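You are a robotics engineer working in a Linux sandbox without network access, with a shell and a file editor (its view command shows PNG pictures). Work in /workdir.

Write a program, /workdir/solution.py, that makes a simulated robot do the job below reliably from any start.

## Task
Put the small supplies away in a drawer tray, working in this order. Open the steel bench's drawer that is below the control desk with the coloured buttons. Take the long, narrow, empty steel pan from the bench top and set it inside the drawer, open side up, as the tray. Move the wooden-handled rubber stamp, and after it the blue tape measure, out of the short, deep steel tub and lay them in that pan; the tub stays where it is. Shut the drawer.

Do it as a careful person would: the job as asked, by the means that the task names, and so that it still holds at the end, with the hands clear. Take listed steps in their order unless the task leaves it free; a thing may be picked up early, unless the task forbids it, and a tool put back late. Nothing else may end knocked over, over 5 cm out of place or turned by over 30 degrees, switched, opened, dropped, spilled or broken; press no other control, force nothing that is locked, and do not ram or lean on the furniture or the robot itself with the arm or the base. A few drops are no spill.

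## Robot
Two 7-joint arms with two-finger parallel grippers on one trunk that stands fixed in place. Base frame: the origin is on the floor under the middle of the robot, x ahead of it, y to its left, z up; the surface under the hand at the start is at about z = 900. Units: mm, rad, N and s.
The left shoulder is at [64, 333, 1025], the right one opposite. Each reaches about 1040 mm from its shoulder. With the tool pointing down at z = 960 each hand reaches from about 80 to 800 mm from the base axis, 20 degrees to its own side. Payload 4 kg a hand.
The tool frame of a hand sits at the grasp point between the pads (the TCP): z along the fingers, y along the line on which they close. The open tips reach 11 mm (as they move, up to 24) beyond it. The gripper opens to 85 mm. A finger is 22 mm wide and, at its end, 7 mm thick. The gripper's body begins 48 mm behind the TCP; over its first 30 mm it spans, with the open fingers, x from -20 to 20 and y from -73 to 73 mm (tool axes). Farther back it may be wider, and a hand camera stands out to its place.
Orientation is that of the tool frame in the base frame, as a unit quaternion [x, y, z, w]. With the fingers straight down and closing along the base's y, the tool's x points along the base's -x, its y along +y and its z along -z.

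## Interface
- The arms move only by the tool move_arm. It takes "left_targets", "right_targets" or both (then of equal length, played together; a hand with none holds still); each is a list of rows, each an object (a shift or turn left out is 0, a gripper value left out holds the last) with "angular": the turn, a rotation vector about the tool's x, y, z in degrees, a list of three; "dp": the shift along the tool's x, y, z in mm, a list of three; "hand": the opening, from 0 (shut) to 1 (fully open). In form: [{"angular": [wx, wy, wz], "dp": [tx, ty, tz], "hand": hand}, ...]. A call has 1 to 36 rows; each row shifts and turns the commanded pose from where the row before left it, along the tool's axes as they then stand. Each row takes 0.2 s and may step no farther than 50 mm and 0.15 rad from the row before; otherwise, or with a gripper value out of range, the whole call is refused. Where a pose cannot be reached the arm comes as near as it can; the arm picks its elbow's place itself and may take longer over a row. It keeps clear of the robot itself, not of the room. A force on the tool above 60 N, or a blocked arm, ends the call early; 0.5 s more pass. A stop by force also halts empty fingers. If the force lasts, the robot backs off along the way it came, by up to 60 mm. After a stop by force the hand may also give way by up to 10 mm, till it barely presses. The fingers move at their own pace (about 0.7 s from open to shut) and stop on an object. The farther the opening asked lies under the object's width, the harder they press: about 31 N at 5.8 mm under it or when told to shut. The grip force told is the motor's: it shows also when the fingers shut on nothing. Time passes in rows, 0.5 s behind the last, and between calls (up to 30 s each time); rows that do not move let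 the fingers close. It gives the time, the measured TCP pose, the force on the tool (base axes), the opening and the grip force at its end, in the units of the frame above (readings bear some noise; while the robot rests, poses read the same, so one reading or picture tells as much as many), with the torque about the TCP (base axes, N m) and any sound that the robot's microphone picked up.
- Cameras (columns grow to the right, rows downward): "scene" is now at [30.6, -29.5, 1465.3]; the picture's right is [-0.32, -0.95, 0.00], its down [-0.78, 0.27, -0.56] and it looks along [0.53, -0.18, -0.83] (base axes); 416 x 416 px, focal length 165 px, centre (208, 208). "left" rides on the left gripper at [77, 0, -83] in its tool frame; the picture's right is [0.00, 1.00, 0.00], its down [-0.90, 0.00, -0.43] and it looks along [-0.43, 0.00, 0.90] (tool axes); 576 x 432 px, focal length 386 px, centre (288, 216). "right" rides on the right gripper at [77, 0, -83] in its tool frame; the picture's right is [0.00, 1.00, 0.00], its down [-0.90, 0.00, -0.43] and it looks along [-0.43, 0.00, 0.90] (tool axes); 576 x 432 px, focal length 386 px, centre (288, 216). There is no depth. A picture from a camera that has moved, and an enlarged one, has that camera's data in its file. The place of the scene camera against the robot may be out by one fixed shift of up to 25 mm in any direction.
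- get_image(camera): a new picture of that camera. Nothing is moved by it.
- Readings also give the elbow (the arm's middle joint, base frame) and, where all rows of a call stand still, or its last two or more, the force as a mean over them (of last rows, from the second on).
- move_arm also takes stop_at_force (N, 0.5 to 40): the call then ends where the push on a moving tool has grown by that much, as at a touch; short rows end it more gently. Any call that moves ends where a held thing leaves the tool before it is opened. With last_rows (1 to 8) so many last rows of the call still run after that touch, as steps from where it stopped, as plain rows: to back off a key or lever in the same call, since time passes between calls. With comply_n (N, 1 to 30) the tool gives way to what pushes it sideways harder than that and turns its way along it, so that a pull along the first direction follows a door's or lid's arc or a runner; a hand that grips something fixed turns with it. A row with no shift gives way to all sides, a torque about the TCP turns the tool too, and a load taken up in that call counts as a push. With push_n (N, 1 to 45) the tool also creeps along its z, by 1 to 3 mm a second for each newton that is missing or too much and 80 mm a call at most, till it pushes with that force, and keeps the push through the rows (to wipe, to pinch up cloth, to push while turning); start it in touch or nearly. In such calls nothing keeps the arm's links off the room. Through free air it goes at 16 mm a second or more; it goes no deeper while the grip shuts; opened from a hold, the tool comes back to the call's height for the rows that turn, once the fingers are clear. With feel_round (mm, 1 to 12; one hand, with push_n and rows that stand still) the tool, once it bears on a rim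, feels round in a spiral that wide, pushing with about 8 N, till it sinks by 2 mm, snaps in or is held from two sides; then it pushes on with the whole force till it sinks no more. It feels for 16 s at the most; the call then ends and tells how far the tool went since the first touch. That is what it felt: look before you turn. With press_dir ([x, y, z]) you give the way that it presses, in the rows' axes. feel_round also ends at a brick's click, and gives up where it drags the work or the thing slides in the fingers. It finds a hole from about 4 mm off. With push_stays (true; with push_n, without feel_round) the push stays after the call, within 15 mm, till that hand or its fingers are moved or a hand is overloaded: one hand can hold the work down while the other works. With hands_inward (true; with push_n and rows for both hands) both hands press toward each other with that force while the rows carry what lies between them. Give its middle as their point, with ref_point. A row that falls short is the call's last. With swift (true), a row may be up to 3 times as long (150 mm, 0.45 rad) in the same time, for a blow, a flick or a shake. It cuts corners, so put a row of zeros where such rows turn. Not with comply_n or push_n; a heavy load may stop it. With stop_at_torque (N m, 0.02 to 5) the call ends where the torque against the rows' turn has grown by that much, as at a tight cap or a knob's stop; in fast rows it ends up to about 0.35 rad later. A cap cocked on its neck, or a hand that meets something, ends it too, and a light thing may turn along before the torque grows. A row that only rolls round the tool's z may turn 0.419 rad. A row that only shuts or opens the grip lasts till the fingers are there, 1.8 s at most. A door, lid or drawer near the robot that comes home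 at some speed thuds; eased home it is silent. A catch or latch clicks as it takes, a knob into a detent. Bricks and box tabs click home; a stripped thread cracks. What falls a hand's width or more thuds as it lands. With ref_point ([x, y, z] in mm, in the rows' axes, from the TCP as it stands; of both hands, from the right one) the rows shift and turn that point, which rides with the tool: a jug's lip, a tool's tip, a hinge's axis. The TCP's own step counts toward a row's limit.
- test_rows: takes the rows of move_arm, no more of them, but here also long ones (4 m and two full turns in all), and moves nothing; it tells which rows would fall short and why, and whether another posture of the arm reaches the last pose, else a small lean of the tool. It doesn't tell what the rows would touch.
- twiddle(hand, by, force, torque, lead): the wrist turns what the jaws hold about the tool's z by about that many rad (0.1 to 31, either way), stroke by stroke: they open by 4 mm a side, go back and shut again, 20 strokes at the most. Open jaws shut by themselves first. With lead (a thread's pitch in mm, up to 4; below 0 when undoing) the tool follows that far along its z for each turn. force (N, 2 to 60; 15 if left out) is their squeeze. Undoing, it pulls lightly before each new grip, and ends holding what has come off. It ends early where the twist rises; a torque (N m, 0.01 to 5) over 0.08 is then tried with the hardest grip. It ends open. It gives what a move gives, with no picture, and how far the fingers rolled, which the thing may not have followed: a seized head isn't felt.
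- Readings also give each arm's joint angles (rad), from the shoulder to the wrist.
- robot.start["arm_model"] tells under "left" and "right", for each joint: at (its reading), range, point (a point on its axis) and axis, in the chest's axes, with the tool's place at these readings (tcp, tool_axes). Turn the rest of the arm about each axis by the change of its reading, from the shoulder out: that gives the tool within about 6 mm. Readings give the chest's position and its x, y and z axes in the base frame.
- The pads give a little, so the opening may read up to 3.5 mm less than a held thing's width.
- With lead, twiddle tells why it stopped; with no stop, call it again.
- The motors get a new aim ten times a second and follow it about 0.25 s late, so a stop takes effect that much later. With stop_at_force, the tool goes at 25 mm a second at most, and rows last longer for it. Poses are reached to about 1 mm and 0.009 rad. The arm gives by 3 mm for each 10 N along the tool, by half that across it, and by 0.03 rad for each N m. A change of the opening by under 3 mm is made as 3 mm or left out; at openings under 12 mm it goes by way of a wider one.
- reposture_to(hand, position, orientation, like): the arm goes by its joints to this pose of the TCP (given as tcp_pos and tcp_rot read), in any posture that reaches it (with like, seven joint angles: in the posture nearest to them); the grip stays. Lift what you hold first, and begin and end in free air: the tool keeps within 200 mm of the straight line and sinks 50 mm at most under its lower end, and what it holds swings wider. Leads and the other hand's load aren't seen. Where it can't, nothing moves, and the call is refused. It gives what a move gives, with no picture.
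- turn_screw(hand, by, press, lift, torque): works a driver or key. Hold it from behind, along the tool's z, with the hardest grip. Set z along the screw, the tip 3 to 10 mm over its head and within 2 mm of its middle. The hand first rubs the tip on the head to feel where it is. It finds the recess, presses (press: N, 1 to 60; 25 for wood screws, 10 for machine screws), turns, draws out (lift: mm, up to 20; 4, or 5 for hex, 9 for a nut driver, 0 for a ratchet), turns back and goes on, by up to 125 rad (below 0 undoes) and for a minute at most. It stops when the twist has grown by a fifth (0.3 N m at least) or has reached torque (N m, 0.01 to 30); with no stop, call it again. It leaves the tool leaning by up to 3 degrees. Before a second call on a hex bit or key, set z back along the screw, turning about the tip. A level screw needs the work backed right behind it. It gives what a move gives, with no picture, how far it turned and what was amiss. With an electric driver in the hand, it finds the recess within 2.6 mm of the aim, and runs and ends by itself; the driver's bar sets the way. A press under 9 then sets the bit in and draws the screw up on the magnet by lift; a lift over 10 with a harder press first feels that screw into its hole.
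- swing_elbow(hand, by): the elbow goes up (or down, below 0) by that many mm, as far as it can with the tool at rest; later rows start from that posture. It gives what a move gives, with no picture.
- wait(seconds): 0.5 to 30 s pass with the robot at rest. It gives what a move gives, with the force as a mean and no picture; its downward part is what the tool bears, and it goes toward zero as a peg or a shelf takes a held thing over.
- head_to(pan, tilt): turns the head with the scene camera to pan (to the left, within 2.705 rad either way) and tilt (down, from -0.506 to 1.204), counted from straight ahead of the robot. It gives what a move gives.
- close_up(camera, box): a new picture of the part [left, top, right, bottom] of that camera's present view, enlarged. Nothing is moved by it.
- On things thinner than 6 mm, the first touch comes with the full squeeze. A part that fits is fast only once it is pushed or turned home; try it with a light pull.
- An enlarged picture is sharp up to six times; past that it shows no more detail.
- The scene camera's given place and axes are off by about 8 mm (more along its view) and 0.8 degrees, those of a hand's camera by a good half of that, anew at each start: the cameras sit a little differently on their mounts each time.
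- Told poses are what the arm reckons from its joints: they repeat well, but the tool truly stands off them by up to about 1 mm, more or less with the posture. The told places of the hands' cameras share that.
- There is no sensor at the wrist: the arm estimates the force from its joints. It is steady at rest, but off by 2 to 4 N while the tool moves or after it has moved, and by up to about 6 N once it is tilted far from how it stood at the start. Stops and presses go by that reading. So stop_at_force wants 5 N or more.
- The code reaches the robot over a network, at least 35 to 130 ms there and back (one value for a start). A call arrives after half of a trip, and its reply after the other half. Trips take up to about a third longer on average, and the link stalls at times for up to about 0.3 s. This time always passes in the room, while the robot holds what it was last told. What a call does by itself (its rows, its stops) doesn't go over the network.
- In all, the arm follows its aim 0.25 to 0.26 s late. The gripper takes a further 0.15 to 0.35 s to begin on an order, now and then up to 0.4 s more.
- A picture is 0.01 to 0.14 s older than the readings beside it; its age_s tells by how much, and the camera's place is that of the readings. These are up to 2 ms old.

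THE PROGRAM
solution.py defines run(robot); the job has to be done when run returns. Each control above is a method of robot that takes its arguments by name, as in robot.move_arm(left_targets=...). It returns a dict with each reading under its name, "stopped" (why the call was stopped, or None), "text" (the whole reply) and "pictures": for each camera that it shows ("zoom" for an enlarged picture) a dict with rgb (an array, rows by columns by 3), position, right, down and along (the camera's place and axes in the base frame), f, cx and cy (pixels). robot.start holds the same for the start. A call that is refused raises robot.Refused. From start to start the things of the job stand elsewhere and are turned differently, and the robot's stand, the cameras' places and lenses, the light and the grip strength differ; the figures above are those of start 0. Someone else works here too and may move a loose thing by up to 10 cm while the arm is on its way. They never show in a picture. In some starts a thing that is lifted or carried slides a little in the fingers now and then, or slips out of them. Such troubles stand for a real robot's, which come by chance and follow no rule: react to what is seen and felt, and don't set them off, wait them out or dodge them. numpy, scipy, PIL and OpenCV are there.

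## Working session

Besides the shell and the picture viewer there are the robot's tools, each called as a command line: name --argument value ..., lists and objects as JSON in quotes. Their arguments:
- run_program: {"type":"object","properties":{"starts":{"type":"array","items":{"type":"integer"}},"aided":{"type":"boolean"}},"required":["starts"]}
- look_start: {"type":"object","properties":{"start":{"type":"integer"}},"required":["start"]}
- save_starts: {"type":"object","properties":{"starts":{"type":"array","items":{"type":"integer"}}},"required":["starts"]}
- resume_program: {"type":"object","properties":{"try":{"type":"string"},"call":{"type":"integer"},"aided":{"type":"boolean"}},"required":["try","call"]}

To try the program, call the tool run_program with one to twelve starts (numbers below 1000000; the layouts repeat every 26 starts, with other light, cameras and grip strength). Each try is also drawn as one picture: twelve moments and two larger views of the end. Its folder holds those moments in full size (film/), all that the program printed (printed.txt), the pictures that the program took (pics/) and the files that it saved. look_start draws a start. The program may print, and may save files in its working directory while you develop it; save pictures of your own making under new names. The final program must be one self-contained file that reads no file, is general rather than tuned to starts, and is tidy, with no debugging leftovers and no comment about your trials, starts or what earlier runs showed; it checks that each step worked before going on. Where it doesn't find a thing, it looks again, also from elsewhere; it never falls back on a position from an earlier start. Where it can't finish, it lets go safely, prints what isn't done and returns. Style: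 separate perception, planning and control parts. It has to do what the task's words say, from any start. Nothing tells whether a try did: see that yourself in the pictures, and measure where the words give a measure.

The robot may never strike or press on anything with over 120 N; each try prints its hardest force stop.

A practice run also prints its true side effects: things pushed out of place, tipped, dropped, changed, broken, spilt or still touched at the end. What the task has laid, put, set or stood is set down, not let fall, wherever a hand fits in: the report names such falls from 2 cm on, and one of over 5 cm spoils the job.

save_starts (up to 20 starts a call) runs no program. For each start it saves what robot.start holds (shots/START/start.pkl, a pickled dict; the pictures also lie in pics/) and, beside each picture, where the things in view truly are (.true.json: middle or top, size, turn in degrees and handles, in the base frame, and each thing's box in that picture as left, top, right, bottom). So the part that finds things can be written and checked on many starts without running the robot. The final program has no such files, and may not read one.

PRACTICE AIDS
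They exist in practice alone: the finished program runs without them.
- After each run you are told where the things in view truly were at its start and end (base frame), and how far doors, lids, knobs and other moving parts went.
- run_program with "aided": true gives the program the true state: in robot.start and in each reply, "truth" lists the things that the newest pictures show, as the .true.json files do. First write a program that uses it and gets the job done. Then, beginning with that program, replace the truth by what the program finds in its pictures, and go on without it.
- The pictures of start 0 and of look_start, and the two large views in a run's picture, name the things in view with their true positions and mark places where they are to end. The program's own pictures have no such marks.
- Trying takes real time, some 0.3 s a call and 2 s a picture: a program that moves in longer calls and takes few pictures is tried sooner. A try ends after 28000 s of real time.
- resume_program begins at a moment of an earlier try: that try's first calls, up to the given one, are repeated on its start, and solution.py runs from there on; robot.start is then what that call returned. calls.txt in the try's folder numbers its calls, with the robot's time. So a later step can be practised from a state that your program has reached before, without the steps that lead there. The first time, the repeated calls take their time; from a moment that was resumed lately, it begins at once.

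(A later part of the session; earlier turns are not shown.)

run_program --starts '[116,117,118,119,120,121,122,123,124,125,126,127]'

```text
start 116: the program ran to its end; ended at 321 s after 152 calls; force stops 0; side effects: none; picture: runs/023_start116/film.png
truly, at the start (base frame, mm): stationery drawer middle [697.0, -245.0, 771.0], slid to 0.0 (shut 0.0, open 380.0); small steel pan middle [700.0, -303.0, 932.0], turned 137.0 degrees; rubber stamp middle [838.0, -103.0, 943.0], turned -135.0 degrees; small pan top [700.0, -303.0, 904.0], turned 137.0 degrees; tape measure middle [788.0, -53.0, 937.0], turned -135.0 degrees; scrap tub middle [813.0, -78.0, 940.0], turned -135.0 degrees; front flap of the packing case middle [539.0, -617.0, 1141.0], turned to 100.0 degrees (shut 0.0, open 125.0)
truly, at the end (base frame, mm): stationery drawer middle [697.0, -245.0, 771.0], slid to -0.0 (shut 0.0, open 380.0); small steel pan middle [736.0, -183.0, 767.0], turned -135.0 degrees; rubber stamp middle [776.0, -143.0, 778.0], turned -134.0 degrees; tape measure middle [699.0, -220.0, 772.0], turned -135.0 degrees; front flap of the packing case middle [539.0, -617.0, 1141.0], turned to 100.0 degrees (shut 0.0, open 125.0)
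truly, parts that move: stationery drawer slides from 0 (shut) to 380 (open) mm: 0 at the start, 0 to 329.1 on the way, -0 at the end; front flap of the packing case turns from 0 (shut) to 125 (open) degrees: 100 at the start, 100 to 100 on the way, 100 at the end; right flap of the packing case turns from 0 (shut) to 125 (open) degrees: 100 at the start, 100 to 100 on the way, 100 at the end; left flap of the packing case turns from 0 (shut) to 125 (open) degrees: 100 at the start, 100 to 100 on the way, 100 at the end; emergency stop slides from 0 (shut) to 9 (open) mm: 0 at the start, 0 to 0 on the way, 0 at the end; count zero button slides from 0 (shut) to 5 (open) mm: -0 at the start, -0 to -0 on the way, -0 at the end; jog button slides from 0 (shut) to 5 (open) mm: -0 at the start, -0 to -0 on the way, -0 at the end; reset button slides from 0 (shut) to 5 (open) mm: -0 at the start, -0 to -0 on the way, -0 at the end

start 117: the program ran to its end; ended at 295 s after 141 calls; force stops 0; side effects: none; picture: runs/023_start117/film.png
truly, at the start (base frame, mm): stationery drawer middle [733.0, -280.0, 771.0], slid to 0.0 (shut 0.0, open 380.0); small steel pan middle [600.0, -404.0, 932.0], turned -112.0 degrees; rubber stamp middle [873.0, -138.0, 943.0], turned -135.0 degrees; small pan top [600.0, -404.0, 904.0], turned -112.0 degrees; tape measure middle [824.0, -88.0, 937.0], turned -135.0 degrees
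truly, at the end (base frame, mm): stationery drawer middle [733.0, -280.0, 771.0], slid to -0.0 (shut 0.0, open 380.0); small steel pan middle [839.0, -278.0, 767.0], turned -136.0 degrees; rubber stamp middle [878.0, -239.0, 778.0], turned -135.0 degrees; tape measure middle [802.0, -313.0, 772.0], turned -136.0 degrees; front flap of the packing case middle [575.0, -652.0, 1141.0], turned to 100.0 degrees (shut 0.0, open 125.0)
truly, parts that move: stationery drawer slides from 0 (shut) to 380 (open) mm: 0 at the start, 0 to 335.6 on the way, -0 at the end; front flap of the packing case turns from 0 (shut) to 125 (open) degrees: 100 at the start, 100 to 100 on the way, 100 at the end; left flap of the packing case turns from 0 (shut) to 125 (open) degrees: 100 at the start, 100 to 100 on the way, 100 at the end; emergency stop slides from 0 (shut) to 9 (open) mm: 0 at the start, 0 to 0 on the way, 0 at the end; count zero button slides from 0 (shut) to 5 (open) mm: -0 at the start, -0 to -0 on the way, -0 at the end; reset button slides from 0 (shut) to 5 (open) mm: -0 at the start, -0 to -0 on the way, -0 at the end; stop button slides from 0 (shut) to 5 (open) mm: -0 at the start, -0 to -0 on the way, -0 at the end; jog button slides from 0 (shut) to 5 (open) mm: -0 at the start, -0 to -0 on the way, -0 at the end

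start 118: the program ran to its end; ended at 288 s after 142 calls; force stops 0; side effects: none; picture: runs/023_start118/film.png
truly, at the start (base frame, mm): stationery drawer middle [662.0, -280.0, 771.0], slid to 0.0 (shut 0.0, open 380.0); small steel pan middle [585.0, -272.0, 932.0], turned -33.0 degrees; rubber stamp middle [803.0, -138.0, 943.0], turned -135.0 degrees; small pan top [585.0, -272.0, 904.0], turned -33.0 degrees; tape measure middle [753.0, -88.0, 937.0], turned -135.0 degrees
truly, at the end (base frame, mm): stationery drawer middle [662.0, -280.0, 771.0], slid to -0.0 (shut 0.0, open 380.0); small steel pan middle [723.0, -239.0, 767.0], turned 45.0 degrees; rubber stamp middle [764.0, -198.0, 778.0], turned -127.0 degrees; tape measure middle [687.0, -277.0, 772.0], turned -135.0 degrees; front flap of the packing case middle [504.0, -652.0, 1141.0], turned to 100.0 degrees (shut 0.0, open 125.0)
truly, parts that move: stationery drawer slides from 0 (shut) to 380 (open) mm: 0 at the start, 0 to 279.5 on the way, -0 at the end; front flap of the packing case turns from 0 (shut) to 125 (open) degrees: 100 at the start, 100 to 100 on the way, 100 at the end; left flap of the packing case turns from 0 (shut) to 125 (open) degrees: 100 at the start, 100 to 100 on the way, 100 at the end; reset button slides from 0 (shut) to 5 (open) mm: -0 at the start, -0 to -0 on the way, -0 at the end; emergency stop slides from 0 (shut) to 9 (open) mm: 0 at the start, 0 to 0 on the way, 0 at the end; jog button slides from 0 (shut) to 5 (open) mm: -0 at the start, -0 to -0 on the way, -0 at the end; stop button slides from 0 (shut) to 5 (open) mm: -0 at the start, -0 to -0 on the way, -0 at the end; count zero button slides from 0 (shut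) to 5 (open) mm: -0 at the start, -0 to -0 on the way, -0 at the end

start 119: the program ran to its end; ended at 290 s after 141 calls; force stops 0; side effects: none; picture: runs/023_start119/film.png
truly, at the start (base frame, mm): stationery drawer middle [697.0, -315.0, 771.0], slid to 0.0 (shut 0.0, open 380.0); small steel pan middle [641.0, -418.0, 932.0], turned -125.0 degrees; rubber stamp middle [838.0, -173.0, 943.0], turned -135.0 degrees; small pan top [641.0, -418.0, 904.0], turned -125.0 degrees; tape measure middle [788.0, -123.0, 937.0], turned -135.0 degrees; front flap of the packing case middle [540.0, -688.0, 1141.0], turned to 100.0 degrees (shut 0.0, open 125.0)
truly, at the end (base frame, mm): stationery drawer middle [697.0, -315.0, 771.0], slid to -0.0 (shut 0.0, open 380.0); small steel pan middle [798.0, -309.0, 767.0], turned -135.0 degrees; rubber stamp middle [838.0, -270.0, 778.0], turned -144.0 degrees; tape measure middle [761.0, -346.0, 772.0], turned -135.0 degrees; front flap of the packing case middle [540.0, -688.0, 1141.0], turned to 100.0 degrees (shut 0.0, open 125.0)
truly, parts that move: stationery drawer slides from 0 (shut) to 380 (open) mm: 0 at the start, 0 to 329.6 on the way, -0 at the end; front flap of the packing case turns from 0 (shut) to 125 (open) degrees: 100 at the start, 100 to 100 on the way, 100 at the end; reset button slides from 0 (shut) to 5 (open) mm: -0 at the start, -0 to -0 on the way, -0 at the end; jog button slides from 0 (shut) to 5 (open) mm: -0 at the start, -0 to -0 on the way, -0 at the end; left flap of the packing case turns from 0 (shut) to 125 (open) degrees: 100 at the start, 100 to 100 on the way, 100 at the end; emergency stop slides from 0 (shut) to 9 (open) mm: 0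 at the start, 0 to 0 on the way, 0 at the end; count zero button slides from 0 (shut) to 5 (open) mm: -0 at the start, -0 to -0 on the way, -0 at the end; mode switch turns from 0 (shut) to 100 (open) degrees: -0 at the start, -0 to -0 on the way, -0 at the end

start 120: the program ran to its end; ended at 331 s after 165 calls; force stops 0; side effects: none; picture: runs/023_start120/film.png
truly, at the start (base frame, mm): stationery drawer middle [662.0, -280.0, 771.0], slid to 0.0 (shut 0.0, open 380.0); small steel pan middle [528.0, -387.0, 932.0], turned 92.0 degrees; rubber stamp middle [803.0, -138.0, 943.0], turned -135.0 degrees; small pan top [528.0, -387.0, 904.0], turned 92.0 degrees; tape measure middle [753.0, -88.0, 937.0], turned -135.0 degrees; front flap of the packing case middle [504.0, -652.0, 1141.0], turned to 100.0 degrees (shut 0.0, open 125.0); scrap tub middle [778.0, -113.0, 940.0], turned -135.0 degrees
truly, at the end (base frame, mm): stationery drawer middle [662.0, -280.0, 771.0], slid to -0.0 (shut 0.0, open 380.0); small steel pan middle [711.0, -212.0, 767.0], turned -135.0 degrees; rubber stamp middle [752.0, -170.0, 778.0], turned -142.0 degrees; tape measure middle [673.0, -249.0, 772.0], turned -135.0 degrees; front flap of the packing case middle [504.0, -652.0, 1141.0], turned to 100.0 degrees (shut 0.0, open 125.0)
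truly, parts that move: stationery drawer slides from 0 (shut) to 380 (open) mm: 0 at the start, 0 to 279.6 on the way, -0 at the end; front flap of the packing case turns from 0 (shut) to 125 (open) degrees: 100 at the start, 100 to 100 on the way, 100 at the end; right flap of the packing case turns from 0 (shut) to 125 (open) degrees: 100 at the start, 100 to 100 on the way, 100 at the end; reset button slides from 0 (shut) to 5 (open) mm: -0 at the start, -0 to -0 on the way, -0 at the end; stop button slides from 0 (shut) to 5 (open) mm: -0 at the start, -0 to -0 on the way, -0 at the end; jog button slides from 0 (shut) to 5 (open) mm: -0 at the start, -0 to -0 on the way, -0 at the end; left flap of the packing case turns from 0 (shut) to 125 (open) degrees: 100 at the start, 100 to 100 on the way, 100 at the end; emergency stop slides from 0 (shut) to 9 (open) mm: 0 at the start, 0 to 0 on the way, 0 at the end
Trying again, as the stamp slipped out.

start 121: the program ran to its end; ended at 293 s after 142 calls; force stops 0; side effects: none; picture: runs/023_start121/film.png
truly, at the start (base frame, mm): stationery drawer middle [662.0, -280.0, 771.0], slid to 0.0 (shut 0.0, open 380.0); small steel pan middle [474.0, -400.0, 932.0], turned -88.0 degrees; rubber stamp middle [803.0, -138.0, 943.0], turned -135.0 degrees; small pan top [474.0, -400.0, 904.0], turned -88.0 degrees; tape measure middle [753.0, -88.0, 937.0], turned -135.0 degrees; front flap of the packing case middle [504.0, -652.0, 1141.0], turned to 100.0 degrees (shut 0.0, open 125.0); scrap tub middle [778.0, -113.0, 940.0], turned -135.0 degrees
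truly, at the end (base frame, mm): stationery drawer middle [662.0, -280.0, 771.0], slid to -0.0 (shut 0.0, open 380.0); small steel pan middle [711.0, -207.0, 767.0], turned 45.0 degrees; rubber stamp middle [753.0, -173.0, 778.0], turned -140.0 degrees; tape measure middle [674.0, -244.0, 772.0], turned -135.0 degrees; front flap of the packing case middle [504.0, -652.0, 1141.0], turned to 100.0 degrees (shut 0.0, open 125.0)
truly, parts that move: stationery drawer slides from 0 (shut) to 380 (open) mm: 0 at the start, 0 to 279.2 on the way, -0 at the end; front flap of the packing case turns from 0 (shut) to 125 (open) degrees: 100 at the start, 100 to 100 on the way, 100 at the end; left flap of the packing case turns from 0 (shut) to 125 (open) degrees: 100 at the start, 100 to 100 on the way, 100 at the end; reset button slides from 0 (shut) to 5 (open) mm: -0 at the start, -0 to -0 on the way, -0 at the end; jog button slides from 0 (shut) to 5 (open) mm: -0 at the start, -0 to -0 on the way, -0 at the end; stop button slides from 0 (shut) to 5 (open) mm: -0 at the start, -0 to -0 on the way, -0 at the end; count zero button slides from 0 (shut) to 5 (open) mm: -0 at the start, -0 to -0 on the way, -0 at the end; emergency stop slides from 0 (shut) to 9 (open) mm: 0 at the start, 0 to 0 on the way, 0 at the end

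start 122: the program ran to its end; ended at 316 s after 154 calls; force stops 0; side effects: none; picture: runs/023_start122/film.png
truly, at the start (base frame, mm): stationery drawer middle [697.0, -245.0, 771.0], slid to 0.0 (shut 0.0, open 380.0); small steel pan middle [625.0, -287.0, 932.0], turned -51.0 degrees; rubber stamp middle [838.0, -102.0, 943.0], turned -135.0 degrees; small pan top [625.0, -287.0, 904.0], turned -51.0 degrees; tape measure middle [788.0, -53.0, 937.0], turned -135.0 degrees; front flap of the packing case middle [540.0, -617.0, 1141.0], turned to 100.0 degrees (shut 0.0, open 125.0); scrap tub middle [813.0, -78.0, 940.0], turned -135.0 degrees
truly, at the end (base frame, mm): stationery drawer middle [697.0, -245.0, 771.0], slid to -0.0 (shut 0.0, open 380.0); small steel pan middle [732.0, -185.0, 767.0], turned 45.0 degrees; rubber stamp middle [770.0, -144.0, 778.0], turned -134.0 degrees; tape measure middle [694.0, -220.0, 772.0], turned -135.0 degrees; front flap of the packing case middle [540.0, -617.0, 1141.0], turned to 100.0 degrees (shut 0.0, open 125.0)
truly, parts that move: stationery drawer slides from 0 (shut) to 380 (open) mm: 0 at the start, 0 to 328.9 on the way, -0 at the end; front flap of the packing case turns from 0 (shut) to 125 (open) degrees: 100 at the start, 100 to 100 on the way, 100 at the end; right flap of the packing case turns from 0 (shut) to 125 (open) degrees: 100 at the start, 100 to 100 on the way, 100 at the end; left flap of the packing case turns from 0 (shut) to 125 (open) degrees: 100 at the start, 100 to 100 on the way, 100 at the end; emergency stop slides from 0 (shut) to 9 (open) mm: 0 at the start, 0 to 0 on the way, 0 at the end; reset button slides from 0 (shut) to 5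 (open) mm: -0 at the start, -0 to -0 on the way, -0 at the end; stop button slides from 0 (shut) to 5 (open) mm: -0 at the start, -0 to -0 on the way, -0 at the end; jog button slides from 0 (shut) to 5 (open) mm: -0 at the start, -0 to -0 on the way, -0 at the end

start 123: the program ran to its end; ended at 314 s after 151 calls; force stops 0; side effects: none; picture: runs/023_start123/film.png
truly, at the start (base frame, mm): stationery drawer middle [662.0, -209.0, 771.0], slid to 0.0 (shut 0.0, open 380.0); small steel pan middle [564.0, -358.0, 932.0], turned 61.0 degrees; rubber stamp middle [803.0, -67.0, 943.0], turned -135.0 degrees; small pan top [564.0, -358.0, 904.0], turned 61.0 degrees; tape measure middle [753.0, -17.0, 937.0], turned -135.0 degrees; front flap of the packing case middle [504.0, -582.0, 1141.0], turned to 100.0 degrees (shut 0.0, open 125.0); left flap of the packing case middle [741.0, -582.0, 1137.0], turned to 100.0 degrees (shut 0.0, open 125.0); scrap tub middle [778.0, -42.0, 940.0], turned -135.0 degrees
truly, at the end (base frame, mm): stationery drawer middle [662.0, -209.0, 771.0], slid to -0.0 (shut 0.0, open 380.0); small steel pan middle [713.0, -144.0, 767.0], turned -136.0 degrees; rubber stamp middle [753.0, -103.0, 778.0], turned -142.0 degrees; tape measure middle [676.0, -183.0, 772.0], turned -135.0 degrees; front flap of the packing case middle [504.0, -582.0, 1141.0], turned to 100.0 degrees (shut 0.0, open 125.0); right flap of the packing case middle [504.0, -818.0, 1137.0], turned to 100.0 degrees (shut 0.0, open 125.0)
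truly, parts that move: stationery drawer slides from 0 (shut) to 380 (open) mm: 0 at the start, 0 to 277.8 on the way, -0 at the end; front flap of the packing case turns from 0 (shut) to 125 (open) degrees: 100 at the start, 100 to 100 on the way, 100 at the end; left flap of the packing case turns from 0 (shut) to 125 (open) degrees: 100 at the start, 100 to 100 on the way, 100 at the end; right flap of the packing case turns from 0 (shut) to 125 (open) degrees: 100 at the start, 100 to 100 on the way, 100 at the end; reset button slides from 0 (shut) to 5 (open) mm: -0 at the start, -0 to -0 on the way, -0 at the end; jog button slides from 0 (shut) to 5 (open) mm: -0 at the start, -0 to -0 on the way, -0 at the end; stop button slides from 0 (shut) to 5 (open) mm: -0 at the start, -0 to -0 on the way, -0 at the end; count zero button slides from 0 (shut) to 5 (open) mm: -0 at the start, -0 to -0 on the way, -0 at the end

start 124: the program ran to its end; ended at 312 s after 144 calls; force stops 0; side effects: none; picture: runs/023_start124/film.png
truly, at the start (base frame, mm): stationery drawer middle [810.0, 132.0, 771.0], slid to 0.0 (shut 0.0, open 380.0); small steel pan middle [834.0, 64.0, 932.0], turned -28.0 degrees; rubber stamp middle [668.0, 273.0, 943.0], turned -45.0 degrees; small pan top [834.0, 64.0, 904.0], turned -28.0 degrees; tape measure middle [619.0, 223.0, 937.0], turned -45.0 degrees; scrap tub middle [643.0, 248.0, 940.0], turned -45.0 degrees
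truly, at the end (base frame, mm): stationery drawer middle [810.0, 132.0, 771.0], slid to -0.0 (shut 0.0, open 380.0); small steel pan middle [815.0, 227.0, 767.0], turned -46.0 degrees; rubber stamp middle [778.0, 265.0, 778.0], turned -46.0 degrees; tape measure middle [851.0, 190.0, 772.0], turned -135.0 degrees
truly, parts that move: stationery drawer slides from 0 (shut) to 380 (open) mm: 0 at the start, 0 to 334 on the way, -0 at the end; start button slides from 0 (shut) to 5 (open) mm: -0 at the start, -0 to -0 on the way, -0 at the end; stop button slides from 0 (shut) to 5 (open) mm: -0 at the start, -0 to -0 on the way, -0 at the end; reset button slides from 0 (shut) to 5 (open) mm: -0 at the start, -0 to -0 on the way, -0 at the end; speed dial turns from 0 (shut) to 100 (open) degrees: 50 at the start, 50 to 50 on the way, 50 at the end; jog button slides from 0 (shut) to 5 (open) mm: -0 at the start, -0 to -0 on the way, -0 at the end; front flap of the packing case turns from 0 (shut) to 125 (open) degrees: 100 at the start, 100 to 100 on the way, 100 at the end; left flap of the packing case turns from 0 (shut) to 125 (open) degrees: 100 at the start, 100 to 100 on the way, 100 at the end

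start 125: the program ran to its end; ended at 322 s after 160 calls; force stops 0; side effects: none; picture: runs/023_start125/film.png
truly, at the start (base frame, mm): stationery drawer middle [697.0, -245.0, 771.0], slid to 0.0 (shut 0.0, open 380.0); small steel pan middle [488.0, -434.0, 932.0], turned 139.0 degrees; rubber stamp middle [838.0, -102.0, 943.0], turned -135.0 degrees; small pan top [488.0, -434.0, 904.0], turned 139.0 degrees; tape measure middle [788.0, -53.0, 937.0], turned -135.0 degrees; front flap of the packing case middle [540.0, -617.0, 1141.0], turned to 100.0 degrees (shut 0.0, open 125.0)
truly, at the end (base frame, mm): stationery drawer middle [697.0, -245.0, 771.0], slid to -0.0 (shut 0.0, open 380.0); small steel pan middle [798.0, -241.0, 767.0], turned -135.0 degrees; rubber stamp middle [838.0, -202.0, 778.0], turned -135.0 degrees; tape measure middle [760.0, -277.0, 772.0], turned -136.0 degrees; front flap of the packing case middle [540.0, -617.0, 1141.0], turned to 100.0 degrees (shut 0.0, open 125.0)
truly, parts that move: stationery drawer slides from 0 (shut) to 380 (open) mm: 0 at the start, 0 to 331.3 on the way, -0 at the end; front flap of the packing case turns from 0 (shut) to 125 (open) degrees: 100 at the start, 100 to 100 on the way, 100 at the end; right flap of the packing case turns from 0 (shut) to 125 (open) degrees: 100 at the start, 100 to 100 on the way, 100 at the end; left flap of the packing case turns from 0 (shut) to 125 (open) degrees: 100 at the start, 100 to 100 on the way, 100 at the end; emergency stop slides from 0 (shut) to 9 (open) mm: 0 at the start, 0 to 0 on the way, 0 at the end; count zero button slides from 0 (shut) to 5 (open) mm: -0 at the start, -0 to -0 on the way, -0 at the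 end; jog button slides from 0 (shut) to 5 (open) mm: -0 at the start, -0 to -0 on the way, -0 at the end; reset button slides from 0 (shut) to 5 (open) mm: -0 at the start, -0 to -0 on the way, -0 at the end
Trying again, as the pan is not where it was.

start 126: the program ran to its end; ended at 325 s after 149 calls; force stops 0; side effects: none; picture: runs/023_start126/film.png
truly, at the start (base frame, mm): stationery drawer middle [662.0, -209.0, 771.0], slid to 0.0 (shut 0.0, open 380.0); small steel pan middle [567.0, -225.0, 932.0], turned -48.0 degrees; rubber stamp middle [803.0, -67.0, 943.0], turned -135.0 degrees; small pan top [567.0, -225.0, 904.0], turned -48.0 degrees; tape measure middle [753.0, -17.0, 937.0], turned -135.0 degrees; front flap of the packing case middle [504.0, -582.0, 1141.0], turned to 100.0 degrees (shut 0.0, open 125.0)
truly, at the end (base frame, mm): stationery drawer middle [662.0, -209.0, 771.0], slid to -0.0 (shut 0.0, open 380.0); small steel pan middle [696.0, -153.0, 767.0], turned 45.0 degrees; rubber stamp middle [736.0, -112.0, 778.0], turned -135.0 degrees; tape measure middle [658.0, -191.0, 772.0], turned -136.0 degrees; front flap of the packing case middle [504.0, -582.0, 1141.0], turned to 100.0 degrees (shut 0.0, open 125.0); right flap of the packing case middle [504.0, -818.0, 1137.0], turned to 100.0 degrees (shut 0.0, open 125.0)
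truly, parts that move: stationery drawer slides from 0 (shut) to 380 (open) mm: 0 at the start, 0 to 279.8 on the way, -0 at the end; front flap of the packing case turns from 0 (shut) to 125 (open) degrees: 100 at the start, 100 to 100 on the way, 100 at the end; left flap of the packing case turns from 0 (shut) to 125 (open) degrees: 100 at the start, 100 to 100 on the way, 100 at the end; right flap of the packing case turns from 0 (shut) to 125 (open) degrees: 100 at the start, 100 to 100 on the way, 100 at the end; emergency stop slides from 0 (shut) to 9 (open) mm: 0 at the start, 0 to 0 on the way, 0 at the end; reset button slides from 0 (shut) to 5 (open) mm: -0 at the start, -0 to -0 on the way, -0 at the end; stop button slides from 0 (shut) to 5 (open) mm: -0 at the start, -0 to -0 on the way, -0 at the end; jog button slides from 0 (shut) to 5 (open) mm: -0 at the start, -0 to -0 on the way, -0 at the end

start 127: the program ran to its end; ended at 295 s after 139 calls; force stops 0; side effects: none; picture: runs/023_start127/film.png
truly, at the start (base frame, mm): stationery drawer middle [662.0, -280.0, 771.0], slid to 0.0 (shut 0.0, open 380.0); small steel pan middle [603.0, -319.0, 932.0], turned 118.0 degrees; rubber stamp middle [803.0, -138.0, 943.0], turned -135.0 degrees; small pan top [603.0, -319.0, 904.0], turned 118.0 degrees; tape measure middle [753.0, -88.0, 937.0], turned -135.0 degrees
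truly, at the end (base frame, mm): stationery drawer middle [662.0, -280.0, 771.0], slid to -0.0 (shut 0.0, open 380.0); small steel pan middle [710.0, -216.0, 767.0], turned -135.0 degrees; rubber stamp middle [750.0, -173.0, 778.0], turned -127.0 degrees; tape measure middle [673.0, -252.0, 772.0], turned -135.0 degrees; front flap of the packing case middle [504.0, -652.0, 1141.0], turned to 100.0 degrees (shut 0.0, open 125.0)
truly, parts that move: stationery drawer slides from 0 (shut) to 380 (open) mm: 0 at the start, 0 to 282.2 on the way, -0 at the end; front flap of the packing case turns from 0 (shut) to 125 (open) degrees: 100 at the start, 100 to 100 on the way, 100 at the end; right flap of the packing case turns from 0 (shut) to 125 (open) degrees: 100 at the start, 100 to 100 on the way, 100 at the end; left flap of the packing case turns from 0 (shut) to 125 (open) degrees: 100 at the start, 100 to 100 on the way, 100 at the end; emergency stop slides from 0 (shut) to 9 (open) mm: 0 at the start, 0 to 0 on the way, 0 at the end; reset button slides from 0 (shut) to 5 (open) mm: -0 at the start, -0 to -0 on the way, -0 at the end; stop button slides from 0 (shut) to 5 (open) mm: -0 at the start, -0 to -0 on the way, -0 at the end; jog button slides from 0 (shut) to 5 (open) mm: -0 at the start, -0 to -0 on the way, -0 at the end
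```

```bash
cd /workdir && sed -n 70,125p runs/023_start120/calls.txt | paste -sd' ' | cut -c1-2000; ls runs/023_start120/pics/*.png | xargs -n1 basename | paste -sd' '
```

```text
70 137.5 s get_image 71 143.9 s move_arm 72 145.9 s reposture_to 73 147.8 s reposture_to 74 147.8 s test_rows 75 147.9 s get_image 76 150.1 s move_arm 77 150.2 s get_image 78 153.1 s move_arm 79 154.9 s move_arm 80 156.5 s move_arm 81 157.4 s move_arm 82 158.3 s move_arm 83 160.5 s reposture_to 84 162.0 s reposture_to 85 163.6 s move_arm 86 163.6 s get_image 87 167.2 s reposture_to 88 169.6 s reposture_to 89 169.7 s get_image 90 172.6 s reposture_to 91 172.6 s get_image 92 178.8 s move_arm 93 181.4 s reposture_to 94 183.8 s reposture_to 95 186.2 s reposture_to 96 186.3 s test_rows 97 186.3 s get_image 98 188.6 s move_arm 99 188.7 s get_image 100 191.5 s move_arm 101 193.3 s move_arm 102 195.9 s move_arm 103 197.4 s move_arm 104 199.1 s move_arm 105 200.9 s move_arm 106 200.9 s get_image 107 213.0 s move_arm 108 214.2 s move_arm 109 216.1 s move_arm 110 219.0 s reposture_to 111 220.3 s move_arm 112 220.4 s get_image 113 224.0 s reposture_to 114 224.0 s get_image 115 230.2 s reposture_to 116 230.2 s get_image 117 233.6 s reposture_to 118 233.6 s get_image 119 241.8 s move_arm 120 243.9 s reposture_to 121 246.0 s reposture_to 122 246.1 s test_rows 123 246.1 s get_image 124 248.3 s move_arm 125 248.4 s get_image
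000_left.png 000_right.png 000_scene.png 001_scene.png 015_scene.png 016_zoom.png 018_scene.png 019_zoom.png 024_right.png 028_right.png 052_right.png 056_right.png 058_right.png 066_right.png 068_right.png 086_right.png 088_right.png 091_right.png 097_right.png 099_right.png 110_right.png 113_right.png 116_right.png 123_right.png 125_right.png 133_right.png 140_right.png 142_right.png 145_right.png 147_right.png 153_right.png 155_right.png 163_right.png 171_right.png 173_right.png 197_right.png
```

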